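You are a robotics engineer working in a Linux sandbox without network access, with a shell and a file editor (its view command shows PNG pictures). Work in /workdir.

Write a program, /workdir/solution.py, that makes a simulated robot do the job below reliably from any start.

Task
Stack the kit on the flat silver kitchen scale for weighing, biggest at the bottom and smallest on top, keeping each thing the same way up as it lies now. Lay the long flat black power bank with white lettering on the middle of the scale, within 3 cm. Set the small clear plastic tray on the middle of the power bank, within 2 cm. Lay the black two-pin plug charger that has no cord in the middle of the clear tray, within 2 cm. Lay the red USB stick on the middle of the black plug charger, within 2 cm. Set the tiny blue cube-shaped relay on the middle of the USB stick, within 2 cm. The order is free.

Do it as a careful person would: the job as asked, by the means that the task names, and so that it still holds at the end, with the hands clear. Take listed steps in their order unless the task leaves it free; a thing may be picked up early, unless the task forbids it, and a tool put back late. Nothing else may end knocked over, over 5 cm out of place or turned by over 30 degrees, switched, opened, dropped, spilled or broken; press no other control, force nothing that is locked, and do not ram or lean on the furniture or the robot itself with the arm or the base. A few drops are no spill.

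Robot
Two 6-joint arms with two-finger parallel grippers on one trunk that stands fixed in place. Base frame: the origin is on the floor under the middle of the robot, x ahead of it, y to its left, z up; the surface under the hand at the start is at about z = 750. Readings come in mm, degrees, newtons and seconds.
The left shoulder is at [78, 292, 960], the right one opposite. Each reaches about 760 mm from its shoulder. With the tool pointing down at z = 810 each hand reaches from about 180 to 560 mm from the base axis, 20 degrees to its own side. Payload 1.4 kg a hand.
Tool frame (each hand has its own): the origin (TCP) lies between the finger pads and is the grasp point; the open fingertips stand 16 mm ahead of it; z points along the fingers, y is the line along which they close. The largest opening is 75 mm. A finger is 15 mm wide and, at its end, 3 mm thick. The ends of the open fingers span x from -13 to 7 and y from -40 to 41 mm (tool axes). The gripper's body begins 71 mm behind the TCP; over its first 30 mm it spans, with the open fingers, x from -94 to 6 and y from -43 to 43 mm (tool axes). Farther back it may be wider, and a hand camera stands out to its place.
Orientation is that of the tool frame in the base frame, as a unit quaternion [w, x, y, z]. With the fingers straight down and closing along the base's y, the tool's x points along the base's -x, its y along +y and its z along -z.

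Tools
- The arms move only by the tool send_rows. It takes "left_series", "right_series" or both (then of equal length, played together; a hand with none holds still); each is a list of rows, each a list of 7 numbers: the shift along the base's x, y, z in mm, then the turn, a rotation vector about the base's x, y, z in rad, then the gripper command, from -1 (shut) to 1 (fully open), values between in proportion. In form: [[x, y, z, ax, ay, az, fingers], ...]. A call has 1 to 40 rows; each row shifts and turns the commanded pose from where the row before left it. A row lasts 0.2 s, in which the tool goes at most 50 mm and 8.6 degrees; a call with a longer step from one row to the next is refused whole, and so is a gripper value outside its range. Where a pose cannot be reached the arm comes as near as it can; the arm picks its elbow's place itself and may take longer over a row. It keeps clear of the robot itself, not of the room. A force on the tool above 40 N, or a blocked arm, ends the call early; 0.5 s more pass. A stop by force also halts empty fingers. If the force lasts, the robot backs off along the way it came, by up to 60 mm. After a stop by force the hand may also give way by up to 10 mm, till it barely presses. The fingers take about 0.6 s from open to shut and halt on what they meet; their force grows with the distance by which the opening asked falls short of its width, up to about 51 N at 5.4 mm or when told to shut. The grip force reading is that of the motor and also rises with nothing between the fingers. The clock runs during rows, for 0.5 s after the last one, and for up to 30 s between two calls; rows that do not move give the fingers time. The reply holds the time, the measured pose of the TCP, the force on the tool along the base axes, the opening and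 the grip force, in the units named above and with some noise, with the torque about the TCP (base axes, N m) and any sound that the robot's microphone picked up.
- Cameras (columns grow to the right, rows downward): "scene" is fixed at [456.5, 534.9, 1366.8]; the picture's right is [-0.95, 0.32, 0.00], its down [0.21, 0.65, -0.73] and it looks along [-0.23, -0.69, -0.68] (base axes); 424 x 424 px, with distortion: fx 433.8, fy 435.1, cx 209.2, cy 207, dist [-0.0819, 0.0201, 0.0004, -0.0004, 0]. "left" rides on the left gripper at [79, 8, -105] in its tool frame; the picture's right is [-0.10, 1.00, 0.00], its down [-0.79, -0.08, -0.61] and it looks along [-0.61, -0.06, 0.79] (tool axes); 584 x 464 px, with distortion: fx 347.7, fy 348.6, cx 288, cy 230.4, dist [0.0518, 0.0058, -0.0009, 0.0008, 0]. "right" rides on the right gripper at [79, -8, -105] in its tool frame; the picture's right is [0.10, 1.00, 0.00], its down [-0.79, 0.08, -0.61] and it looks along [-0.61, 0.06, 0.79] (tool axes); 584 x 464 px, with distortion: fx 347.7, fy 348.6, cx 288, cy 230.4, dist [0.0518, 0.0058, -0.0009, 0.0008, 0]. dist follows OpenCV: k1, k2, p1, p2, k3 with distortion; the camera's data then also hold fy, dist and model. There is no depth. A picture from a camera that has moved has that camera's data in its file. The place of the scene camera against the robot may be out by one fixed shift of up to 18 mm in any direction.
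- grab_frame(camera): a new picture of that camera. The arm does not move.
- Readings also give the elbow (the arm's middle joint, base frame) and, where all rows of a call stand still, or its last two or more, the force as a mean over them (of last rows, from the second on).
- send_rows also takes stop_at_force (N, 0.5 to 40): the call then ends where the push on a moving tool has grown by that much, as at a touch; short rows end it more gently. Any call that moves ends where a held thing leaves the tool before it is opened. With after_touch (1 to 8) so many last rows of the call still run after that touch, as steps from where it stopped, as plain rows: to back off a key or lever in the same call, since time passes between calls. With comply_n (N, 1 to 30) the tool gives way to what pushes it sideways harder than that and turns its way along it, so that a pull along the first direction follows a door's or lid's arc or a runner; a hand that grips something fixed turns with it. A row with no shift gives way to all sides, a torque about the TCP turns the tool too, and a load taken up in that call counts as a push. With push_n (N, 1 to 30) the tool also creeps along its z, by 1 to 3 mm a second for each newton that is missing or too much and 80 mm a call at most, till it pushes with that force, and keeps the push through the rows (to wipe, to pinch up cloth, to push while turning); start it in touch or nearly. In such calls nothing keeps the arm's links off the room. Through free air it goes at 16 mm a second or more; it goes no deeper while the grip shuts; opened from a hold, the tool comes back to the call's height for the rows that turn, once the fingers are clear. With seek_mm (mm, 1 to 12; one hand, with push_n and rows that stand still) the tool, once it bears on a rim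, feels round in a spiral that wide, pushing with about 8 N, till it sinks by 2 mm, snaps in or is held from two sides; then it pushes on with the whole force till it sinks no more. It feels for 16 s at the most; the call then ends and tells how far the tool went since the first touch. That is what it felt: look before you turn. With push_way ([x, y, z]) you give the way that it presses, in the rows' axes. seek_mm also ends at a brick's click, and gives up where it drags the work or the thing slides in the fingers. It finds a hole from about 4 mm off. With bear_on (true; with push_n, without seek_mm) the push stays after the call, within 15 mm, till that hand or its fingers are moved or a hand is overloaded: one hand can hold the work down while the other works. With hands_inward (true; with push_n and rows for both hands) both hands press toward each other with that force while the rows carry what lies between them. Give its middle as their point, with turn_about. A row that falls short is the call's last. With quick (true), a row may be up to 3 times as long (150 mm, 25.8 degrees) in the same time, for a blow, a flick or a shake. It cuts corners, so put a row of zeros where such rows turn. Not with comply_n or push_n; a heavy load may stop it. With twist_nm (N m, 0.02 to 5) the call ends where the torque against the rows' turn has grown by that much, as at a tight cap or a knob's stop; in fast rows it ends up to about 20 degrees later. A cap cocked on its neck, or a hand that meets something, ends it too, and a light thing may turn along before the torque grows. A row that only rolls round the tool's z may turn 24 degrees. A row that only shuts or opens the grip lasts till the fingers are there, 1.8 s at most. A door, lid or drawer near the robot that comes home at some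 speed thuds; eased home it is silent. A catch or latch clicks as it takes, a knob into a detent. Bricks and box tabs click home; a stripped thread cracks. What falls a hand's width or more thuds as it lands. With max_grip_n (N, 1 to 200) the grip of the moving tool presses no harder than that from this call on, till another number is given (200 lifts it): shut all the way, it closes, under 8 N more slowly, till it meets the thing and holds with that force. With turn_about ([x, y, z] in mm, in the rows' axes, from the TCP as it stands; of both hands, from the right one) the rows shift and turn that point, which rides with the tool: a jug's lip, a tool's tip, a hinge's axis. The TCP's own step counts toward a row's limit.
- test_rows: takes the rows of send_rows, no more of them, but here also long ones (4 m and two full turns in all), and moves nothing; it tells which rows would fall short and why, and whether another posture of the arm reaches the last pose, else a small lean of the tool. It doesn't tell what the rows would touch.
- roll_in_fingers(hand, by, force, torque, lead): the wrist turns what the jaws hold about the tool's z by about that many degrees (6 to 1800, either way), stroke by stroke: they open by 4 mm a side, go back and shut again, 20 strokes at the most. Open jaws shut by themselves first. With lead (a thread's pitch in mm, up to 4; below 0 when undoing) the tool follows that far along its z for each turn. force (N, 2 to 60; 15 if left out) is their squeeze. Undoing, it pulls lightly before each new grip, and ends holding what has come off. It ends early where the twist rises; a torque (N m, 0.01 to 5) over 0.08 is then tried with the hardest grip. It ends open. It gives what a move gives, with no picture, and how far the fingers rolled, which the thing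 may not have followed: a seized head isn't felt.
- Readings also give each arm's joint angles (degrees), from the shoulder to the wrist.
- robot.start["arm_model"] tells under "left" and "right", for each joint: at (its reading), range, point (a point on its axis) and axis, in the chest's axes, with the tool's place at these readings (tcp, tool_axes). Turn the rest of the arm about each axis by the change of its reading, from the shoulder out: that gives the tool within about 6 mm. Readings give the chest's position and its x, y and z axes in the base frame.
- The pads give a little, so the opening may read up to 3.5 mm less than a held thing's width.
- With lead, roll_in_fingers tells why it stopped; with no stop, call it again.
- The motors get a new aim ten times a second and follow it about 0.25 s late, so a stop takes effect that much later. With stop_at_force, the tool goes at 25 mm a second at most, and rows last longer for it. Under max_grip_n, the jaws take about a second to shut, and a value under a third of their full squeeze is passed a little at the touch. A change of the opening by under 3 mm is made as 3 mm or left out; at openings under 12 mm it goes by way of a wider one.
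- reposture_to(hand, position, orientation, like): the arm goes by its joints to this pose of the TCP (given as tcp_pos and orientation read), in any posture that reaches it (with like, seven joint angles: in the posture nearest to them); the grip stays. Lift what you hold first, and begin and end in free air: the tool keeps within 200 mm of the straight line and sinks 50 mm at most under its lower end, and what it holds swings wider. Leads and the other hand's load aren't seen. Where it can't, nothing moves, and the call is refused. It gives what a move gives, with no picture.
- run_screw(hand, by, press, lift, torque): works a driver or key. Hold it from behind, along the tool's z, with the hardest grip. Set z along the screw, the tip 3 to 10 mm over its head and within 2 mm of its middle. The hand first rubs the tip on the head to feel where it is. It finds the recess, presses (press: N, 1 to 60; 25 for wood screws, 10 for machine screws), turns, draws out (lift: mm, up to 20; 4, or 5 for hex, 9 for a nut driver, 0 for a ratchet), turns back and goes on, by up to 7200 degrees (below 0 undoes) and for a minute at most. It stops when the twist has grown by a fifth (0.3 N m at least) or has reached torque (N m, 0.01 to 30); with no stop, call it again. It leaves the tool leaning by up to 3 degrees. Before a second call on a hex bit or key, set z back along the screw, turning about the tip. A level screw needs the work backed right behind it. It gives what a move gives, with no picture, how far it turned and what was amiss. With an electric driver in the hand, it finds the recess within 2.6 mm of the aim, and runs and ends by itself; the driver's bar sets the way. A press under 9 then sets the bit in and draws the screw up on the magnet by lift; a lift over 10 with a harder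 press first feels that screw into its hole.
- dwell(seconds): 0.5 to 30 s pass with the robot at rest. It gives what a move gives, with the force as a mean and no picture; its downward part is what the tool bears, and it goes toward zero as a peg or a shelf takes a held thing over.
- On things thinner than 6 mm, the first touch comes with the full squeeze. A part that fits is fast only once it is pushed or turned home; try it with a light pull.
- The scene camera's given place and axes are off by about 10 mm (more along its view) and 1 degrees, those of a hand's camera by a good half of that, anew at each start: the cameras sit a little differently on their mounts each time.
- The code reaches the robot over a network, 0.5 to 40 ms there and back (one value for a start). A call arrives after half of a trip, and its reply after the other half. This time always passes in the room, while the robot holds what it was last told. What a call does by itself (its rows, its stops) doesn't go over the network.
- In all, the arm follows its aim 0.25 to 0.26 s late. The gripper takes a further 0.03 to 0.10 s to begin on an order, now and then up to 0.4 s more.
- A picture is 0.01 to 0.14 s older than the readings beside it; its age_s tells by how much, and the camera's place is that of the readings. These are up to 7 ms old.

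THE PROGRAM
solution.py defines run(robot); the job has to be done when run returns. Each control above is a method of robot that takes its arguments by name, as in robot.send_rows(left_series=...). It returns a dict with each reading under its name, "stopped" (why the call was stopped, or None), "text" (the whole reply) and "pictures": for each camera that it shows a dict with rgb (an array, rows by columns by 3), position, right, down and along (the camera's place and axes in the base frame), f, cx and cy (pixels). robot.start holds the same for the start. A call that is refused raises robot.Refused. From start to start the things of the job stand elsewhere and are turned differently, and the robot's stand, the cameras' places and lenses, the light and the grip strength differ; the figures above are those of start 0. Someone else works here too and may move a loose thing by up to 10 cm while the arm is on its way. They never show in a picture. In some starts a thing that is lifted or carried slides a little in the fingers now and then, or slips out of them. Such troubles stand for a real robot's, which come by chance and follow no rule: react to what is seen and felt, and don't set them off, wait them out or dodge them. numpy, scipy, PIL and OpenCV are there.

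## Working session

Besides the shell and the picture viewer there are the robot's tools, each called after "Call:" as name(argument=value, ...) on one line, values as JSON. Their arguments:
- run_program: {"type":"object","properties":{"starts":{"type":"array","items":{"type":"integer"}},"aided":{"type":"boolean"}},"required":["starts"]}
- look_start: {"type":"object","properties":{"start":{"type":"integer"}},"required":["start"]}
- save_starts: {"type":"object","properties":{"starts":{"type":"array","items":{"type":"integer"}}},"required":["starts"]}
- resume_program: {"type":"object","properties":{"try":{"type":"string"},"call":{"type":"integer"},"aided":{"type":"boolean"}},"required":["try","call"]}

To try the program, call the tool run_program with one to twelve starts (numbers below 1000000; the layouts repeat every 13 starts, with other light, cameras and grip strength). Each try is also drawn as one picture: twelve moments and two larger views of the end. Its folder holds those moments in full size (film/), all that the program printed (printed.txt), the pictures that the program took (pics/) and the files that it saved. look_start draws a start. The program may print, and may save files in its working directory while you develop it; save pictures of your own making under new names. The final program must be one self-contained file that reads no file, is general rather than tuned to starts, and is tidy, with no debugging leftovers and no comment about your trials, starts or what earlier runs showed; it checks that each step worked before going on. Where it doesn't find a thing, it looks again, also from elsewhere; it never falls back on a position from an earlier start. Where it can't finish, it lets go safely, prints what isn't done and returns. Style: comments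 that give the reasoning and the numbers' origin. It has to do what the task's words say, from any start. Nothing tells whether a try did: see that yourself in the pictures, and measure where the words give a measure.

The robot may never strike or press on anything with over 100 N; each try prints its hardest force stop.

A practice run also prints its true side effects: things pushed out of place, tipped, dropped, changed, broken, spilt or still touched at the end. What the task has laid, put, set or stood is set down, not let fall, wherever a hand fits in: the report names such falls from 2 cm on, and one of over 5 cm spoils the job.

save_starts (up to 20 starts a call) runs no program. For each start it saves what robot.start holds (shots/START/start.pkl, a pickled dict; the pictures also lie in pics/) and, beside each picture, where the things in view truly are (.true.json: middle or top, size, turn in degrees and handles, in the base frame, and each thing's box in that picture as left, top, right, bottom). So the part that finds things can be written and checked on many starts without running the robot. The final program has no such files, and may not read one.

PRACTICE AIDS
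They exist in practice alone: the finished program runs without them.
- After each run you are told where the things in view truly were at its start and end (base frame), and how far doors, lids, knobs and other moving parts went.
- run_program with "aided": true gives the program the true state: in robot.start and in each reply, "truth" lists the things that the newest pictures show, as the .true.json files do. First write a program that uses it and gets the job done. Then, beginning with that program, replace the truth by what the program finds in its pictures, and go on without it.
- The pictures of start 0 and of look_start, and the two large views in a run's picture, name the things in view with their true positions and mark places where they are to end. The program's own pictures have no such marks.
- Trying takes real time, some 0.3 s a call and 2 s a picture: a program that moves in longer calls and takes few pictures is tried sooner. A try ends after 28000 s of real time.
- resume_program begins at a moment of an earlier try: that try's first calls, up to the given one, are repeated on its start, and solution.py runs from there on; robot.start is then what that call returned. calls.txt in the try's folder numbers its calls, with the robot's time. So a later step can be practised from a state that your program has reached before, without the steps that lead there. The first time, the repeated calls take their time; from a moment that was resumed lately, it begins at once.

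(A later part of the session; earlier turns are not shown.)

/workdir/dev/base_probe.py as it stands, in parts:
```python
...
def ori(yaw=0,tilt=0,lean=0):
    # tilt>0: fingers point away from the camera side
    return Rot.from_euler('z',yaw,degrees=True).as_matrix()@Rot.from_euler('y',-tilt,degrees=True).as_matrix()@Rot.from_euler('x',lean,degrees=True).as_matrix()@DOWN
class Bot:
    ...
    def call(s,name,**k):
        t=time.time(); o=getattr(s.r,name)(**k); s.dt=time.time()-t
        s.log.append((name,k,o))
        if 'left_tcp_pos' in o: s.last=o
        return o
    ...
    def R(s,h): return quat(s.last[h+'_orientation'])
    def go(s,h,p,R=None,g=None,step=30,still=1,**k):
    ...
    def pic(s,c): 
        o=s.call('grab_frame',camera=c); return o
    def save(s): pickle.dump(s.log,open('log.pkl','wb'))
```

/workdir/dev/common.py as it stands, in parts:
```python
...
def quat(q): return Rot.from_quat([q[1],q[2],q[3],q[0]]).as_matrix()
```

Call:
run_program(starts=[0], aided=true)

```text
start 0: the program ran to its end; ended at 52 s after 57 calls; force stops 0; side effects: none; picture: runs/002_start0/film.png
truly, at the start (base frame, mm): power bank middle [430.0, -40.0, 758.0], turned -90.0 degrees; kitchen scale middle [430.0, -220.0, 759.0], turned -90.0 degrees; small clear tray middle [490.0, 100.0, 762.0], turned -90.0 degrees; plug charger middle [370.0, 80.0, 762.0], turned -90.0 degrees; usb stick middle [350.0, 190.0, 754.0], turned -90.0 degrees; relay middle [460.0, 210.0, 758.0], turned -90.0 degrees; kitchen scale tare button middle [344.0, -275.0, 769.0], slid to -0.0 (shut 0.0, open 2.0); wide clear box lid middle [425.0, 481.0, 928.0], turned -89.0 degrees; wide clear box middle [425.0, 481.0, 850.0], turned -89.0 degrees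; keypad double zero key middle [594.0, 252.0, 770.0], slid to -0.0 (shut 0.0, open 3.0); pliers middle [600.0, 125.0, 758.0], turned -76.0 degrees; keypad dot key middle [594.0, 271.0, 770.0], slid to -0.0 (shut 0.0, open 3.0); circuit board middle [605.0, -545.0, 762.0], turned -86.0 degrees; steel dish middle [632.0, -420.0, 766.0], turned -90.0 degrees; keypad zero key middle [594.0, 300.0, 770.0], slid to -0.0 (shut 0.0, open 3.0); keypad ok key middle [613.0, 253.0, 770.0], slid to -0.0 (shut 0.0, open 3.0)
truly, at the end (base frame, mm): power bank middle [430.0, -40.0, 758.0], turned -90.0 degrees; kitchen scale middle [430.0, -220.0, 759.0], turned -90.0 degrees; small clear tray middle [490.0, 100.0, 762.0], turned -90.0 degrees; plug charger middle [428.0, 119.0, 762.0], turned -87.0 degrees; usb stick middle [350.0, 190.0, 754.0], turned -90.0 degrees; relay middle [460.0, 210.0, 758.0], turned -90.0 degrees; wide clear box lid middle [425.0, 481.0, 928.0], turned -89.0 degrees; kitchen scale tare button middle [344.0, -275.0, 769.0], slid to -0.0 (shut 0.0, open 2.0); keypad double zero key middle [594.0, 252.0, 770.0], slid to -0.0 (shut 0.0, open 3.0); keypad dot key middle [594.0, 271.0, 770.0], slid to -0.0 (shut 0.0, open 3.0); keypad zero key middle [594.0, 300.0, 770.0], slid to -0.0 (shut 0.0, open 3.0); keypad ok key middle [613.0, 253.0, 770.0], slid to -0.0 (shut 0.0, open 3.0); keypad three key middle [613.0, 272.0, 770.0], slid to -0.0 (shut 0.0, open 3.0); pliers middle [600.0, 125.0, 758.0], turned -76.0 degrees; keypad equals key middle [632.0, 253.0, 770.0], slid to -0.0 (shut 0.0, open 3.0); keypad plus key middle [651.0, 253.0, 770.0], slid to -0.0 (shut 0.0, open 3.0)
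truly, parts that move: kitchen scale tare button slides from 0 (shut) to 2 (open) mm: -0 at the start, -0 to -0 on the way, -0 at the end; keypad double zero key slides from 0 (shut) to 3 (open) mm: -0 at the start, -0 to -0 on the way, -0 at the end; keypad dot key slides from 0 (shut) to 3 (open) mm: -0 at the start, -0 to -0 on the way, -0 at the end; keypad zero key slides from 0 (shut) to 3 (open) mm: -0 at the start, -0 to -0 on the way, -0 at the end; keypad ok key slides from 0 (shut) to 3 (open) mm: -0 at the start, -0 to -0 on the way, -0 at the end; keypad three key slides from 0 (shut) to 3 (open) mm: -0 at the start, -0 to -0 on the way, -0 at the end; keypad two key slides from 0 (shut) to 3 (open) mm: -0 at the start, -0 to -0 on the way, -0 at the end; keypad equals key slides from 0 (shut) to 3 (open) mm: -0 at the start, -0 to -0 on the way, -0 at the end
89.9, -49.0] None dt0.9 []
left cmd [370.  80. 900.] err [-0.8  2.4 -5.3] rot [0.4 0.6 0.5] F [0.3, 0.0, -2.1] w 75.0 q [40.2, 32.2, 0.0, 82.6, 65.9, 89.9, -49.3] None dt0.8 []
left cmd [350. 190. 900.] err [-0.2 -0.7 -2.4] rot [0.3 0.5 0.3] F [4.0, -3.4, 0.9] w 75.0 q [28.1, 15.6, 0.0, 105.9, 59.2, 90.1, -61.5] None dt1.0 []
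left cmd [350. 190. 820.] err [ 0.9 -0.1  5.1] rot [-0.2 -0.5  0.3] F [-1.4, -0.8, 2.6] w 75.0 q [28.0, 21.7, 0.0, 115.8, 42.0, 90.1, -61.8] None dt0.9 []
left cmd [350. 190. 900.] err [-2.5  3.1 -4.6] rot [0.5 0.6 0.2] F [-0.3, 0.2, -2.0] w 75.0 q [27.7, 15.1, 0.0, 107.1, 58.6, 90.1, -62.0] None dt0.8 []
left cmd [460. 210. 900.] err [-1.7  1.2  4.7] rot [ 0.2 -0.5  0.3] F [-6.0, 1.0, -1.3] w 75.0 q [18.5, 34.1, 0.0, 77.3, 68.1, 90.3, -71.2] None dt1.2 []
left cmd [460. 210. 820.] err [1.7 0.7 7.7] rot [ 0.1 -0.7  0.3] F [3.2, -1.1, 1.0] w 75.0 q [18.4, 39.4, 0.0, 86.8, 53.1, 90.3, -71.3] None dt0.8 []
left cmd [460. 210. 900.] err [-2.2  2.3 -6.2] rot [0.6 0.6 0.2] F [0.1, 0.3, -0.9] w 75.0 q [18.4, 35.5, 0.0, 77.7, 67.5, 90.3, -71.4] None dt0.8 []
left cmd [490. 100. 900.] err [1.7 0.7 3.7] rot [-0.3 -0.6 -0. ] F [-9.6, 5.2, -2.4] w 75.0 q [29.4, 58.2, 0.0, 35.3, 85.8, 90.1, -60.6] None dt0.9 []
left cmd [490. 100. 820.] err [0.8 0.3 0.7] rot [ 0.2  0.3 -0. ] F [4.9, -2.7, -0.1] w 75.0 q [29.5, 59.2, 0.0, 52.4, 68.8, 90.1, -60.4] None dt0.8 []
left cmd [490. 100. 900.] err [0.3 1.1 6.3] rot [-0.3 -0.6 -0. ] F [-5.8, 2.8, -2.0] w 75.0 q [29.4, 57.5, 0.0, 35.9, 85.8, 90.1, -60.5] None dt0.8 []
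left cmd [430. -40. 900.] err [ 63.9 125.5   4.5] rot [  0.9  -3.5 -83.1] F [3.1, -1.1, 0.5] w 75.0 q [30.5, 60.2, 0.0, 31.0, 85.4, 90.1, -52.7] None dt0.6 []
left cmd [430. -40. 820.] err [ 50.  131.8  -6.8] rot [ -0.1   0.9 -83.2] F [5.0, -2.8, -1.6] w 75.0 q [30.7, 59.9, 0.0, 52.8, 68.0, 90.1, -52.5] None dt0.8 []
left cmd [430. -40. 900.] err [ 53.1 131.3   6.6] rot [  0.4  -1.5 -83.2] F [-7.1, 3.9, -1.2] w 75.0 q [30.6, 57.8, 0.0, 35.3, 85.5, 90.1, -52.7] None dt0.8 []
left cmd [350. 100. 950.] err [ 52.5 129.3  -2.7] rot [  0.1   0.5 -82.9] F [4.0, -2.4, 0.8] w 49.0 q [18.3, 21.4, 0.0, 86.7, 72.4, 90.3, -64.6] None dt1.6 []
left cmd [350. 100. 950.] err [ 52.4 129.8  -2.8] rot [  0.    0.5 -82.8] F [1.4, -1.0, -0.9] w 26.0 q [18.2, 21.4, 0.0, 86.6, 72.4, 90.1, -64.7] None dt0.9 []
left cmd [350. 100. 950.] err [ 52.3 129.5  -2.8] rot [  0.    0.5 -82.9] F [-0.3, -0.2, -1.1] w 0.0 q [18.2, 21.4, 0.0, 86.6, 72.4, 90.2, -64.6] None dt1.0 []
```

```bash
cd /workdir; ls runs/002_start0 runs/002_start0/pics | head -40; head -90 runs/002_start0/printed.txt | cut -c1-420; head -5 runs/002_start0/calls.txt | cut -c1-200
```

```text
runs/002_start0:
calls.txt
film
film.png
log.pkl
pics
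printed.txt
solution.py

runs/002_start0/pics:
000_left.json
000_left.png
000_right.json
000_right.png
000_scene.json
000_scene.png
029_left.json
029_left.png
032_left.json
032_left.png
035_left.json
035_left.png
038_left.json
038_left.png
040_left.json
040_left.png
044_left.json
044_left.png
046_left.json
046_left.png
050_left.json
050_left.png
052_left.json
052_left.png
055_left.json
055_left.png
058_left.json
058_left.png
061_left.json
061_left.png
['Refused', 'start']
left cmd [330. 150. 950.] err [-2.9  2.2  0.6] rot [ 0.1 -0.1 -0.2] F [-3.3, 1.2, -1.6] w 75.0 q [25.5, 16.0, 0.0, 92.9, 71.0, 90.1, 25.3] None dt0.9 []
time: 1.4
left_tcp_pos: [327.1, 152.2, 950.6]
left_orientation: [0.001, 0.002, 1.0, 0.001]
left_force: [-3.3, 1.2, -1.6]
left_wrist_torque: [0.02, 0.0, -0.07]
left_grip_width: 75.0
left_finger_force: 0.0
left_joint angles: [25.5, 16.0, 0.0, 92.9, 71.0, 90.1, 25.3]
left_elbow: [143.8, 259.8, 1213.9]
right_tcp_pos: [286.9, -422.6, 974.9]
right_orientation: [-0.004, 0.002, 1.0, -0.005]
right_force: [-0.4, -0.5, -0.7]
right_wrist_torque: [0.02, 0.01, 0.01]
right_grip_width: 75.0
right_finger_force: 0.1
right_joint angles: [-24.0, 5.6, 0.0, 100.0, 74.5, 90.7, -23.8]
right_elbow: [101.9, -319.1, 1223.1]
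left joints allow a turn about the tool's z of: [150.0, -90.0]
chest position: [-0.0, 0.1, 960.0]
chest axes: [[1.0, 0.0, 0.0], [0.0, 1.0, 0.0], [0.0, 0.0, 1.0]]
dict_keys(['stopped', 'text', 'time', 'left_tcp_pos', 'left_orientation', 'left_force', 'left_wrist_torque', 'left_grip_width', 'left_finger_force', 'left_joint angles', 'left_elbow', 'right_tcp_pos', 'right_orientation', 'right_force', 'right_wrist_torque', 'right_grip_width', 'right_finger_force', 'right_joint angles', 'right_elbow', "left joints allow a turn about the tool's z of", 'chest position', 'chest axes', 
left cmd [330. 150. 950.] err [-2.9  2.2  0.6] rot [ 0.1 -0.1 -0.2] F [-2.9, 1.5, -2.1] w 75.0 q [25.5, 16.0, 0.0, 92.9, 71.0, 90.1, 25.3] None dt0.5 []
left cmd [330. 150. 950.] err [-2.9  2.2  0.6] rot [ 0.1 -0.1 -0.2] F [-2.9, 1.7, -1.3] w 75.0 q [25.5, 16.0, 0.0, 92.9, 71.0, 90.1, 25.3] None dt0.5 []
left cmd [330. 150. 950.] err [-2.8  2.1  0.7] rot [ 0.1 -0.1 -0.2] F [-3.1, 1.7, -1.4] w 75.0 q [25.5, 16.0, 0.0, 92.9, 71.0, 90.1, 25.3] None dt0.5 []
left cmd [332. 150. 950.] err [-2.5  1.6  0.2] rot [ 0.1 -0.2 -0.1] F [-3.8, 2.0, -1.2] w 75.0 q [25.4, 16.5, 0.0, 92.3, 71.0, 90.1, 25.3] None dt0.5 []
left cmd [334. 150. 950.] err [-1.8  1.3  0.5] rot [ 0.2 -0.1  0. ] F [-5.2, 3.2, -3.1] w 75.0 q [25.3, 17.2, 0.0, 91.5, 71.3, 90.2, 25.3] None dt0.8 []
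left cmd [336. 150. 950.] err [-1.8  0.2  1.1] rot [ 0.1 -0.2  0. ] F [-3.4, 0.6, -1.1] w 75.0 q [25.3, 17.5, 0.0, 90.9, 71.4, 90.2, 25.3] None dt0.5 []
left cmd [338. 150. 950.] err [-1.6 -0.1  1.5] rot [ 0.1 -0.3  0. ] F [-3.9, 1.9, -2.2] w 75.0 q [25.2, 18.0, 0.0, 90.1, 71.7, 90.2, 25.2] None dt0.5 []
left cmd [336. 150. 950.] err [ 0.4 -0.4  1.6] rot [ 0.  -0.3  0. ] F [-0.1, -0.8, -0.9] w 75.0 q [25.2, 18.0, 0.0, 90.1, 71.7, 90.2, 25.2] None dt0.5 []
left cmd [334. 150. 950.] err [ 1.4 -0.8  1. ] rot [ 0.1 -0.1 -0.1] F [2.3, -0.8, 0.8] w 75.0 q [25.4, 17.9, 0.0, 90.3, 71.6, 90.2, 25.2] None dt0.5 []
left cmd [332. 150. 950.] err [ 1.1 -0.2 -0.7] rot [ 0.3  0.2 -0.2] F [3.7, -1.5, 1.7] w 75.0 q [25.4, 17.9, 0.0, 90.8, 71.6, 90.2, 25.3] None dt0.5 []
left cmd [330. 150. 950.] err [ 1.1  0.5 -2. ] rot [ 0.5  0.6 -0.2] F [5.1, -1.2, 1.3] w 75.0 q [25.5, 17.8, 0.0, 91.3, 71.6, 90.2, 25.3] None dt0.7 []
left cmd [330. 152. 950.] err [ 0.6 -0.2 -1.7] rot [ 0.5  0.6 -0.1] F [3.3, -1.6, 0.7] w 75.0 q [25.3, 17.6, 0.0, 91.5, 71.6, 90.2, 25.3] None dt0.5 []
left cmd [330. 154. 950.] err [-0.1 -0.9 -1.8] rot [0.5 0.6 0. ] F [4.0, -2.7, 1.4] w 75.0 q [25.2, 17.4, 0.0, 91.8, 71.6, 90.2, 25.2] None dt0.5 []
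left cmd [330. 156. 950.] err [ 0.6 -1.3 -1.7] rot [0.5 0.6 0. ] F [3.3, -2.8, 1.1] w 75.0 q [24.9, 17.4, 0.0, 91.8, 71.6, 90.2, 24.9] None dt0.5 []
left cmd [330. 158. 950.] err [ 0.3 -1.  -2.4] rot [0.5 0.7 0. ] F [2.5, -1.3, 0.0] w 75.0 q [24.6, 17.1, 0.0, 92.4, 71.4, 90.2, 24.6] None dt0.5 []
left cmd [330. 158. 948.] err [-0.1 -0.9 -2.2] rot [0.5 0.7 0. ] F [3.5, -1.7, 1.8] w 75.0 q [24.6, 17.1, 0.0, 92.8, 70.9, 90.2, 24.6] None dt0.5 []
left cmd [330. 158. 946.] err [ 0.  -1.1 -1.2] rot [0.5 0.6 0. ] F [2.6, -1.8, 1.7] w 75.0 q [24.6, 17.1, 0.0, 93.1, 70.6, 90.2, 24.6] None dt0.8 []
left cmd [330. 158. 944.] err [-0.4  0.1 -1.7] rot [0.5 0.6 0. ] F [1.3, -2.0, 1.0] w 75.0 q [24.4, 16.9, 0.0, 93.7, 70.1, 90.2, 24.4] None dt0.5 []
left cmd [330. 158. 942.] err [ 0.  -0.1 -0.6] rot [0.3 0.5 0. ] F [3.9, -1.6, 1.4] w 75.0 q [24.4, 16.9, 0.0, 93.9, 69.7, 90.2, 24.4] None dt0.5 []
left cmd [330. 158. 944.] err [-0.3 -0.1 -2.5] rot [0.3 0.5 0. ] F [2.0, -0.6, -1.2] w 75.0 q [24.5, 16.9, 0.0, 93.9, 69.8, 90.2, 24.4] None dt0.5 []
left cmd [330. 158. 946.] err [-0.7  0.1 -4.2] rot [0.5 0.6 0. ] F [-0.5, -0.4, -1.2] w 75.0 q [24.5, 16.9, 0.0, 93.9, 69.9, 90.2, 24.4] None dt0.5 []
left cmd [330. 158. 948.] err [-1.2  0.5 -4.8] rot [0.5 0.7 0. ] F [0.1, -0.6, -1.1] w 75.0 q [24.4, 16.9, 0.0, 93.6, 70.3, 90.2, 24.4] None dt0.5 []
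left cmd [330. 158. 950.] err [-1.1  0.4 -5.3] rot [0.6 0.8 0. ] F [-0.1, 0.3, -1.7] w 75.0 q [24.4, 16.9, 0.0, 93.3, 70.8, 90.2, 24.4] None dt0.8 []
taken dict_keys(['stopped', 'text', 'taken', 'truth', 'pictures']) 0.669377326965332
{'stopped': None, 'text': 'left hand would fall short: row 1, 2 (row 1: joint 4 at its end (1 is at the shoulder); short by 114.0 mm and 0.0 degrees; no clear posture reaches the last pose from here)', 'left hand would fall short': 'row 1, 2 (row 1: joint 4 at its end (1 is at the shoulder); short by 114.0 mm and 0.0 degrees; no clear posture reaches the last pose from here)', 'truth': [{'name': 'power bank', 'centre
left cmd [370.  80. 900.] err [-1.8  3.3  1.5] rot [0.2 0.4 0.7] F [-3.5, 3.1, -0.6] w 75.0 q [40.1, 31.3, 0.0, 82.4, 66.6, 89.9, -49.1] None dt1.8 []
left cmd [370.  80. 820.] err [ 1.6 -0.8  6.5] rot [-0.4 -0.2  0.6] F [0.1, 0.8, 1.8] w 75.0 q [40.3, 36.7, 0.0, 91.6, 51.2, 89.9, -49.0] None dt0.9 []
left cmd [370.  80. 900.] err [-0.8  2.4 -5.3] rot [0.4 0.6 0.5] F [0.3, 0.0, -2.1] w 75.0 q [40.2, 32.2, 0.0, 82.6, 65.9, 89.9, -49.3] None dt0.8 []
left cmd [350. 190. 900.] err [-0.2 -0.7 -2.4] rot [0.3 0.5 0.3] F [4.0, -3.4, 0.9] w 75.0 q [28.1, 15.6, 0.0, 105.9, 59.2, 90.1, -61.5] None dt1.0 []
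left cmd [350. 190. 820.] err [ 0.9 -0.1  5.1] rot [-0.2 -0.5  0.3] F [-1.4, -0.8, 2.6] w 75.0 q [28.0, 21.7, 0.0, 115.8, 42.0, 90.1, -61.8] None dt0.9 []
left cmd [350. 190. 900.] err [-2.5  3.1 -4.6] rot [0.5 0.6 0.2] F [-0.3, 0.2, -2.0] w 75.0 q [27.7, 15.1, 0.0, 107.1, 58.6, 90.1, -62.0] None dt0.8 []
left cmd [460. 210. 900.] err [-1.7  1.2  4.7] rot [ 0.2 -0.5  0.3] F [-6.0, 1.0, -1.3] w 75.0 q [18.5, 34.1, 0.0, 77.3, 68.1, 90.3, -71.2] None dt1.2 []
left cmd [460. 210. 820.] err [1.7 0.7 7.7] rot [ 0.1 -0.7  0.3] F [3.2, -1.1, 1.0] w 75.0 q [18.4, 39.4, 0.0, 86.8, 53.1, 90.3, -71.3] None dt0.8 []
left cmd [460. 210. 900.] err [-2.2  2.3 -6.2] rot [0.6 0.6 0.2] F [0.1, 0.3, -0.9] w 75.0 q [18.4, 35.5, 0.0, 77.7, 67.5, 90.3, -71.4] None dt0.8 []
left cmd [490. 100. 900.] err [1.7 0.7 3.7] rot [-0.3 -0.6 -0. ] F [-9.6, 5.2, -2.4] w 75.0 q [29.4, 58.2, 0.0, 35.3, 85.8, 90.1, -60.6] None dt0.9 []
left cmd [490. 100. 820.] err [0.8 0.3 0.7] rot [ 0.2  0.3 -0. ] F [4.9, -2.7, -0.1] w 75.0 q [29.5, 59.2, 0.0, 52.4, 68.8, 90.1, -60.4] None dt0.8 []
left cmd [490. 100. 900.] err [0.3 1.1 6.3] rot [-0.3 -0.6 -0. ] F [-5.8, 2.8, -2.0] w 75.0 q [29.4, 57.5, 0.0, 35.9, 85.8, 90.1, -60.5] None dt0.8 []
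left cmd [430. -40. 900.] err [ 63.9 125.5   4.5] rot [  0.9  -3.5 -83.1] F [3.1, -1.1, 0.5] w 75.0 q [30.5, 60.2, 0.0, 31.0, 85.4, 90.1, -52.7] None dt0.6 []
left cmd [430. -40. 820.] err [ 50.  131.8  -6.8] rot [ -0.1   0.9 -83.2] F [5.0, -2.8, -1.6] w 75.0 q [30.7, 59.9, 0.0, 52.8, 68.0, 90.1, -52.5] None dt0.8 []
left cmd [430. -40. 900.] err [ 53.1 131.3   6.6] rot [  0.4  -1.5 -83.2] F [-7.1, 3.9, -1.2] w 75.0 q [30.6, 57.8, 0.0, 35.3, 85.5, 90.1, -52.7] None dt0.8 []
left cmd [350. 100. 950.] err [ 52.5 129.3  -2.7] rot [  0.1   0.5 -82.9] F [4.0, -2.4, 0.8] w 49.0 q [18.3, 21.4, 0.0, 86.7, 72.4, 90.3, -64.6] None dt1.6 []
left cmd [350. 100. 950.] err [ 52.4 129.8  -2.8] rot [  0.    0.5 -82.8] F [1.4, -1.0, -0.9] w 26.0 q [18.2, 21.4, 0.0, 86.6, 72.4, 90.1, -64.7] None dt0.9 []
left cmd [350. 100. 950.] err [ 52.3 129.5  -2.8] rot [  0.    0.5 -82.9] F [-0.3, -0.2, -1.1] w 0.0 q [18.2, 21.4, 0.0, 86.6, 72.4, 90.2, -64.6] None dt1.0 []
1 1.4 s send_rows
2 2.3 s send_rows
3 3.2 s send_rows
4 4.2 s send_rows
5 5.2 s send_rows
```

View /workdir/runs/002_start0/film.png

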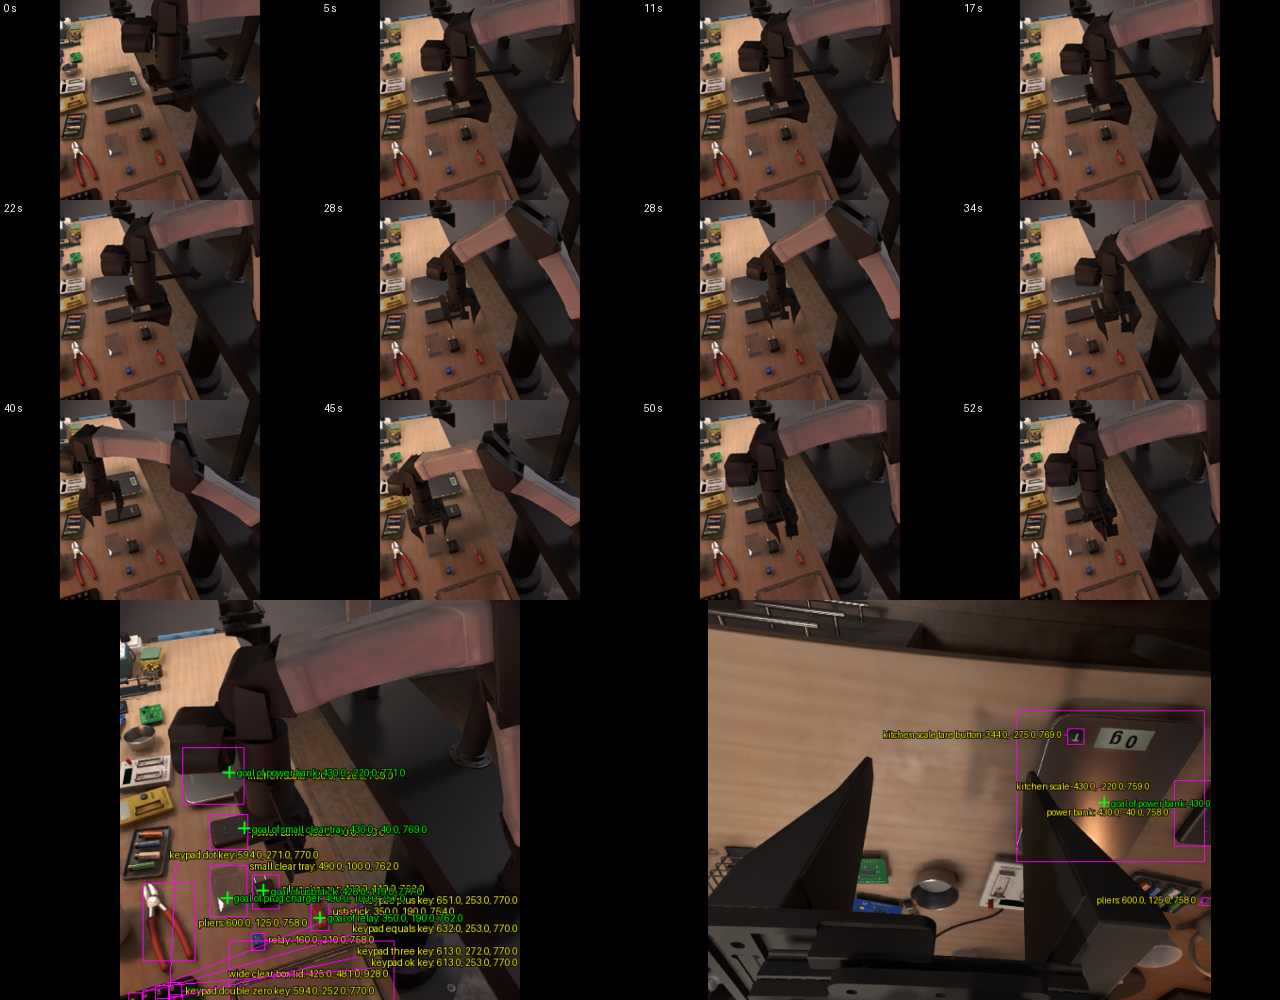

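```bash
cd /workdir; python3 - <<'E'
import pickle,numpy as np,cv2
L=pickle.load(open('runs/002_start0/log.pkl','rb'))
ims=[o['pictures']['left']['rgb'][::-1,::-1] for n,k,o in L if n=='grab_frame']
print(len(ims))
for i,(n,k,o) in enumerate(L):
    if n=='send_rows' and 'short' in o['text']: print(i,[l for l in o['text'].split('\n') if 'short' in l or 'reach' in l], [x for x in o if x not in L[1][2]])
    if 'truth' in o:
        c=[t['centre'] for t in o['truth'] if t['name']=='plug charger']
        if n=='grab_frame': print(i,o['taken'],c, o['pictures']['left']['age_s'])
print(L[1][2].keys())
sel=[1,2,4,6,7,8,11,12,13]
cv2.imwrite('view/a.png',np.vstack([np.hstack([ims[j] for j in sel[i:i+3]]) for i in (0,3,6)])[:,:,::-1])
E
```

```text
14
25  [[370.0, 80.0, 762.0]] 0.029
28  [[370.0, 80.0, 762.0]] 0.025
30  [[424.0, 116.0, 762.0]] 0.025
33  [[428.0, 119.0, 762.0]] 0.041
35  [[428.0, 119.0, 762.0]] 0.04
38  [[428.0, 119.0, 762.0]] 0.046
40  [[428.0, 119.0, 762.0]] 0.046
43  [[428.0, 119.0, 762.0]] 0.052
45  [[428.0, 119.0, 762.0]] 0.052
47 ['left hand out of reach, approached as far as the arm can: row 2 (row 2: joint 4 at its end (1 is at the shoulder); short by 11.0 mm and 7.0 degrees)'] ['left hand out of reach, approached as far as the arm can']
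48  [[428.0, 119.0, 762.0]] 0.024
50  [[428.0, 119.0, 762.0]] 0.024
53  [[428.0, 119.0, 762.0]] 0.03
55  [[428.0, 119.0, 762.0]] 0.029
57  [[428.0, 119.0, 762.0]] 0.042
dict_keys(['stopped', 'text', 'time', 'left_tcp_pos', 'left_orientation', 'left_force', 'left_wrist_torque', 'left_grip_width', 'left_finger_force', 'left_joint angles', 'left_elbow', 'right_tcp_pos', 'right_orientation', 'right_force', 'right_wrist_torque', 'right_grip_width', 'right_finger_force', 'right_joint angles', 'right_elbow', "left joints allow a turn about the tool's z of", 'chest position', 'chest axes', 'truth', 'pictures'])
```

View /workdir/view/a.png

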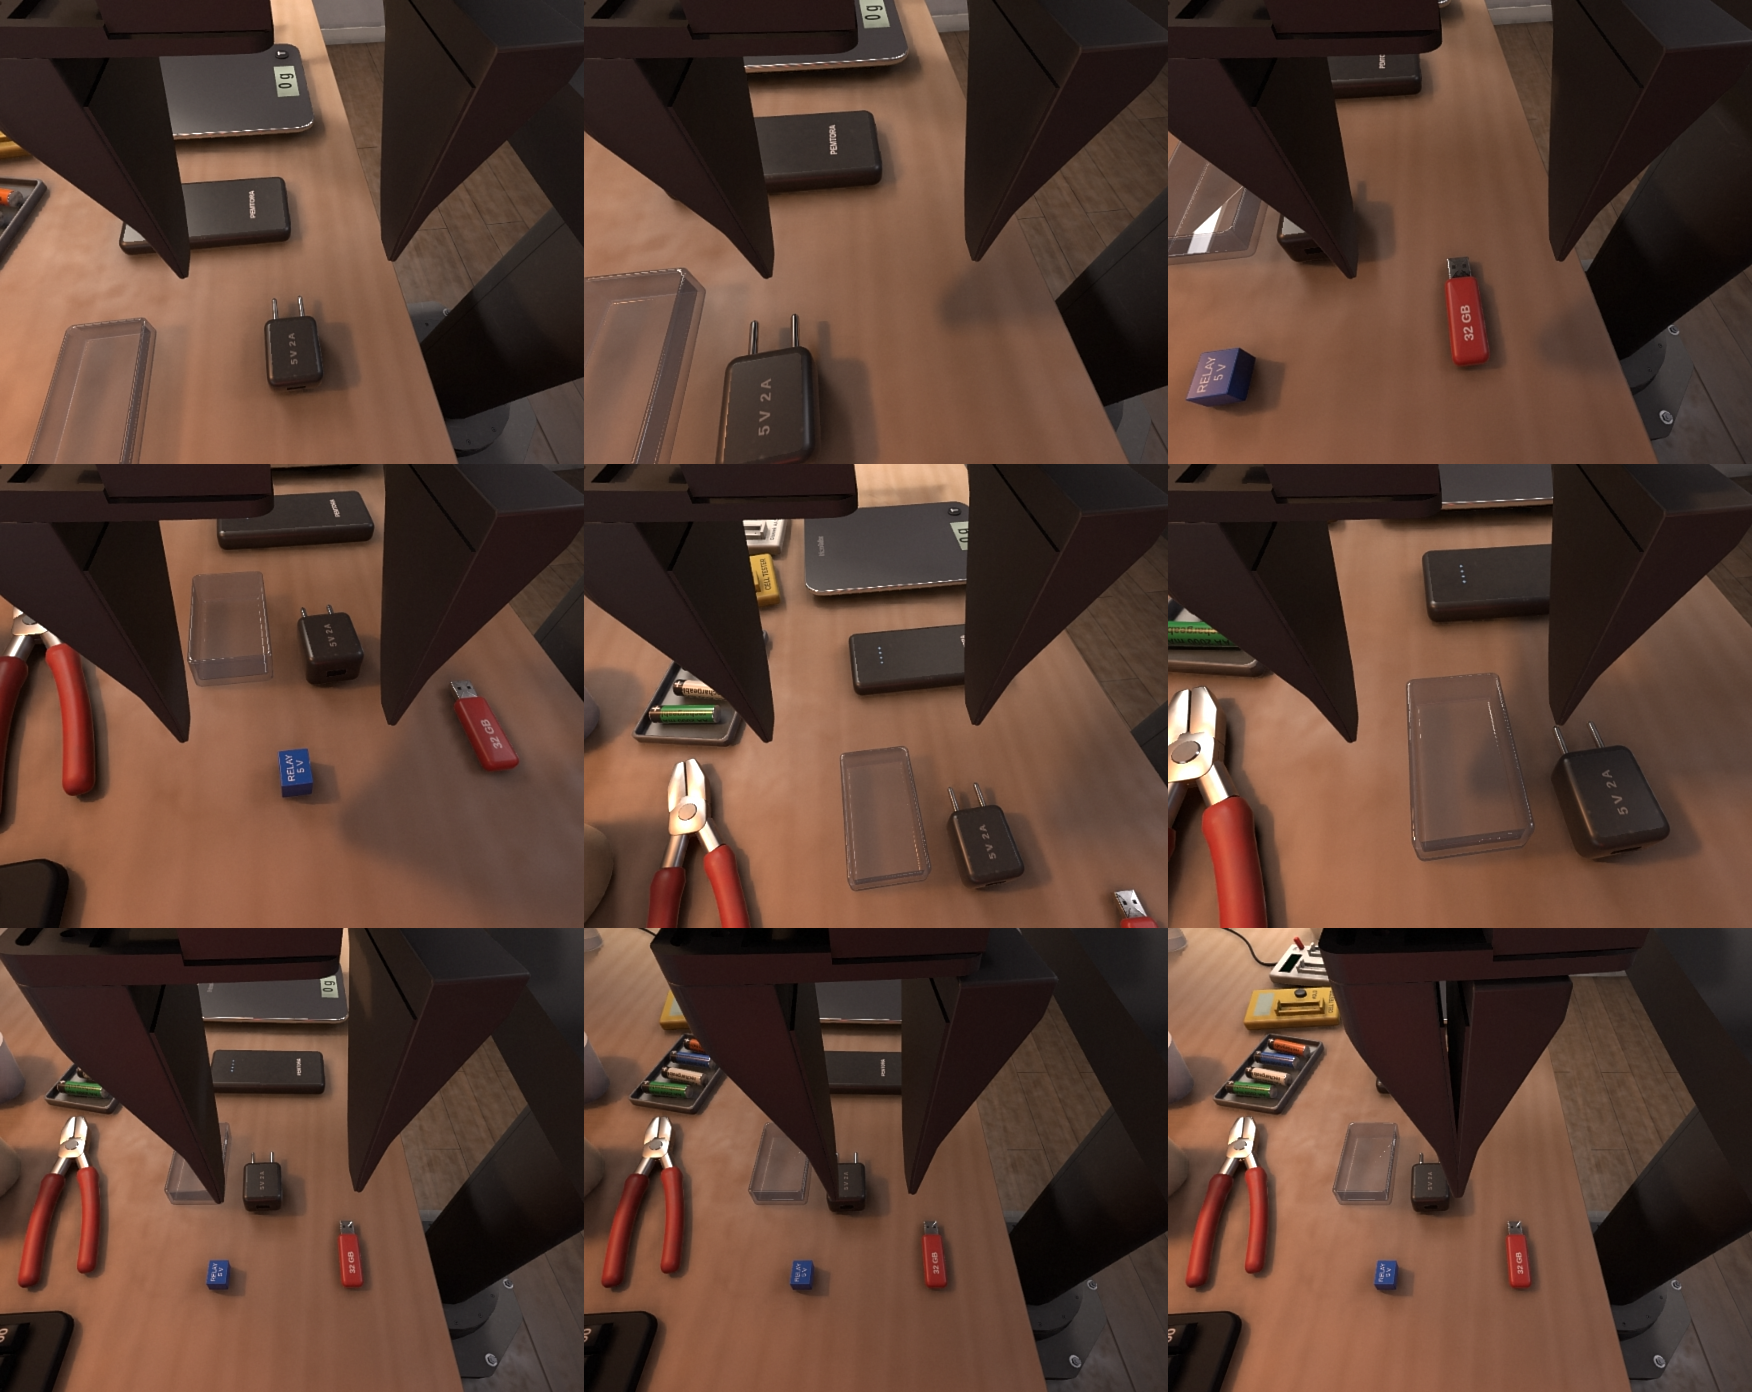

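```bash
cd /workdir; python3 - <<'E'
import pickle,numpy as np,cv2
L=pickle.load(open('runs/002_start0/log.pkl','rb'))
ims=[o['pictures']['left']['rgb'][::-1,::-1] for n,k,o in L if n=='grab_frame']
def crop(i,x,y,s=200,z=2.6):
    return cv2.resize(ims[i][y:y+s,x:x+s],(520,520),interpolation=cv2.INTER_CUBIC)
a=np.hstack([crop(8,200,200,210),crop(8,360,240,170),crop(4,230,240,140)])
b=np.hstack([crop(4,0,330,100),crop(2,130,60,200),crop(1,150,0,200)])
cv2.imwrite('view/a.png',np.vstack([a,b])[:,:,::-1])
E
```

```text
(no output)
```

View /workdir/view/a.png

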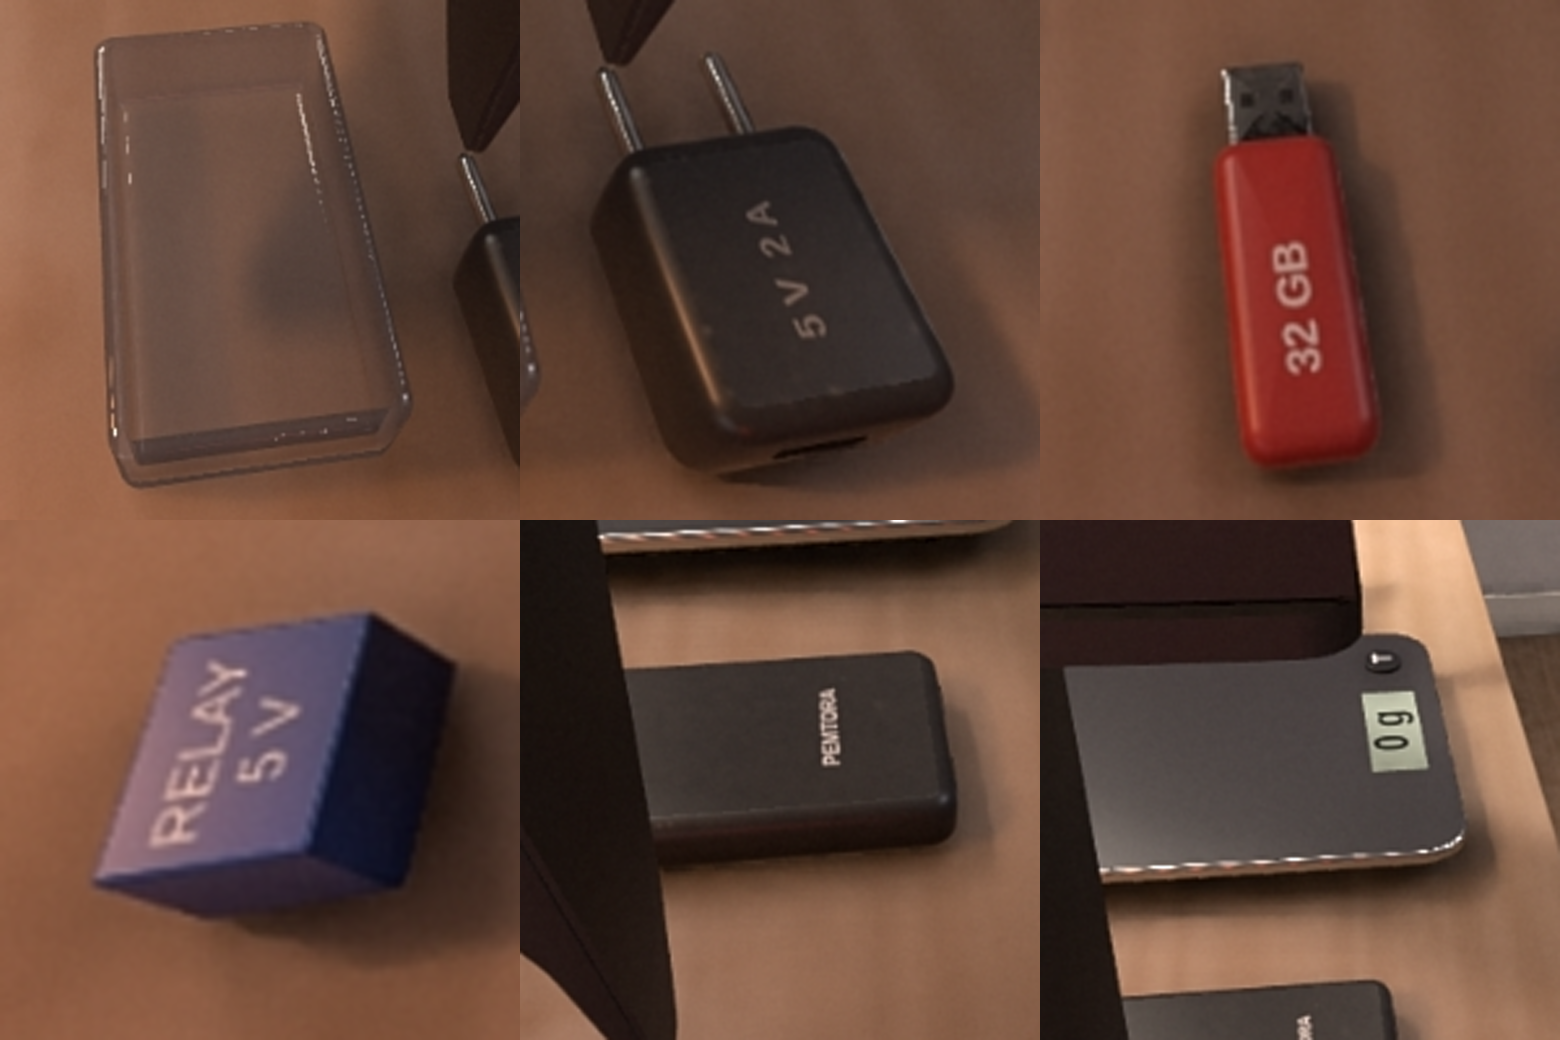

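```bash
cd /workdir; cat > dev/kin.py <<'E'
def ik(h,p,R):
    s=1 if h=='left' else -1
    W=np.asarray(p,float)-R@[43.6,0,166.4]-[60,300*s,960]
    phi=math.atan2(W[1],W[0]); r=np.array([math.cos(phi),math.sin(phi),0]); n=np.array([-r[1],r[0],0])
    z=R[:,2]; psi=math.atan2(z@r,z[2])%(2*math.pi)
    a=math.hypot(W[0],W[1])-20-74*math.sin(psi); b=W[2]-74*math.cos(psi)
    d=math.hypot(a,b); c=(d*d-264**2-252.3**2)/(2*264*252.3)
    if abs(c)>1: return None
    e=math.acos(c); q2=math.atan2(a,b)-math.atan2(252.3*math.sin(e),264+252.3*math.cos(e))
    q4=e+math.radians(13.76); q5=psi-q2-q4
    a6=np.cross(z,n); a6/=np.linalg.norm(a6)
    q6=math.pi/2+s*math.asin(z@n)
    q7=s*math.atan2(-(R[:,1]@a6),R[:,0]@a6)
    return np.degrees([-s*phi,q2,q4,q5,q6,q7])
LO=np.array([-148,-88,25,-88,2,-118]);HI=np.array([173,118,175,88,178,118])
def reach(h,p,R,m=3):
    q=ik(h,p,R); return q is not None and (q>LO+m).all() and (q<HI-m).all()
E
cat > dev/t2.py <<'E'
from common import *
import math
exec(open('kin.py').read())
L=pickle.load(open('../runs/002_start0/log.pkl','rb'))
for i in (0,27,42,47):
    o=L[i][2]
    for h in('left','right'): print(ik(h,o[h+'_tcp_pos'],quat(o[h+'_orientation'])),o[h+'_joint angles'])
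E
cd dev; python3 t2.py
```

```text
[ 24.46   4.15  94.07  81.45  90.4  155.65] [24.4, 4.3, 0.0, 94.0, 81.5, 90.4, 24.3]
[ -24.02    5.58   99.96   74.65   90.71 -156.22] [-24.0, 5.6, 0.0, 100.0, 74.5, 90.7, -23.8]
[  40.1    31.34   82.41   66.71   89.92 -130.83] [40.1, 31.3, 0.0, 82.4, 66.6, 89.9, -49.1]
[ -24.03    5.59   99.95   74.65   90.71 -156.2 ] [-24.0, 5.6, 0.0, 100.0, 74.5, 90.7, -23.8]
[  29.38   58.04   35.55   85.69   90.04 -119.38] [29.4, 58.2, 0.0, 35.3, 85.8, 90.1, -60.6]
[ -24.03    5.59   99.95   74.65   90.71 -156.2 ] [-24.0, 5.6, 0.0, 100.0, 74.5, 90.7, -23.8]
[  30.47   60.15   31.13   85.41   90.17 -127.36] [30.5, 60.2, 0.0, 31.0, 85.4, 90.1, -52.7]
[ -24.03    5.61   99.93   74.66   90.71 -156.21] [-24.0, 5.6, 0.0, 100.0, 74.5, 90.7, -23.8]
```

```bash
cd /workdir; sed -i 's/q7=s\*math.atan2(-(R\[:,1\]@a6),R\[:,0\]@a6)/q7=s*math.atan2(-(R[:,1]@a6),-(R[:,0]@a6))/' dev/kin.py; (cd dev; python3 t2.py | head -4); cat dev/base_probe.py dev/kin.py > solution.py; cat >> solution.py <<'E'
def path_ok(h,p0,R0,p,R):
    w=Rot.from_matrix(R@R0.T).as_rotvec()
    return all(reach(h,p0+(p-p0)*t,Rot.from_rotvec(w*t).as_matrix()@R0,1.5) for t in np.linspace(0.1,1,10))
def run(robot):
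    b=Bot(robot); rng=np.random.default_rng(int(robot.start['left_tcp_pos'][0]*10))
    try:
        T={t['name']:t for t in robot.start['truth']}
        c=np.array(T['power bank']['centre'])
        park={'left':[220,330,1030],'right':[230,-450,1000]}
        for h in park: b.go(h,park[h],ori(0,10))
        b.pic('scene')
        for h in ('left','right'):
            n=0
            for it in range(20000):
                if h=='left': aim=c+[rng.uniform(-80,40),rng.uniform(40,200),0]
                else: aim=c+[rng.uniform(-80,40),rng.uniform(-120,120),0]
                R=ori(rng.uniform(-100,100),rng.uniform(-20,30),rng.uniform(-10,10))
                along=R@[-0.45,0,0.89]
                p=aim-along*rng.uniform(130,260)
                if p[2]<880 or p[1]>c[1]+230 or p[0]<200: continue
                if not path_ok(h,*b.cmd[h],p,R): continue
                b.go(h,p,R); b.pic(h); n+=1
                if n%5==0:
                    for d in ([0,0,25],[0,25,0],[25,0,0]):
                        for sg in (1,-1):
                            if path_ok(h,p,R,p+sg*np.array(d),R):
                                b.go(h,p+sg*np.array(d)); b.go(h,p); b.pic(h)
                if n>=18: break
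            if path_ok(h,*b.cmd[h],np.array(park[h]),ori(0,10)): b.go(h,park[h],ori(0,10))
            else:
                b.call('reposture_to',hand=h,position=park[h],orientation=[float(x) for x in np.roll(Rot.from_matrix(ori(0,10)).as_quat(),1)])
                b.cmd[h]=[np.array(park[h],float),ori(0,10)]
        for h in ('left','right'):
            b.go(h,[330,(1 if h=='left' else -1)*250+c[1],990],ori(0,0))
            for g in (1,0.3,-0.3,-1):
                b.go(h,b.cmd[h][0],None,g,still=5); b.pic(h)
        b.pic('scene')
    finally: b.save()
E
```

```text
[24.46  4.15 94.07 81.45 90.4  24.35] [24.4, 4.3, 0.0, 94.0, 81.5, 90.4, 24.3]
[-24.02   5.58  99.96  74.65  90.71 -23.78] [-24.0, 5.6, 0.0, 100.0, 74.5, 90.7, -23.8]
[ 40.1   31.34  82.41  66.71  89.92 -49.17] [40.1, 31.3, 0.0, 82.4, 66.6, 89.9, -49.1]
[-24.03   5.59  99.95  74.65  90.71 -23.8 ] [-24.0, 5.6, 0.0, 100.0, 74.5, 90.7, -23.8]
```

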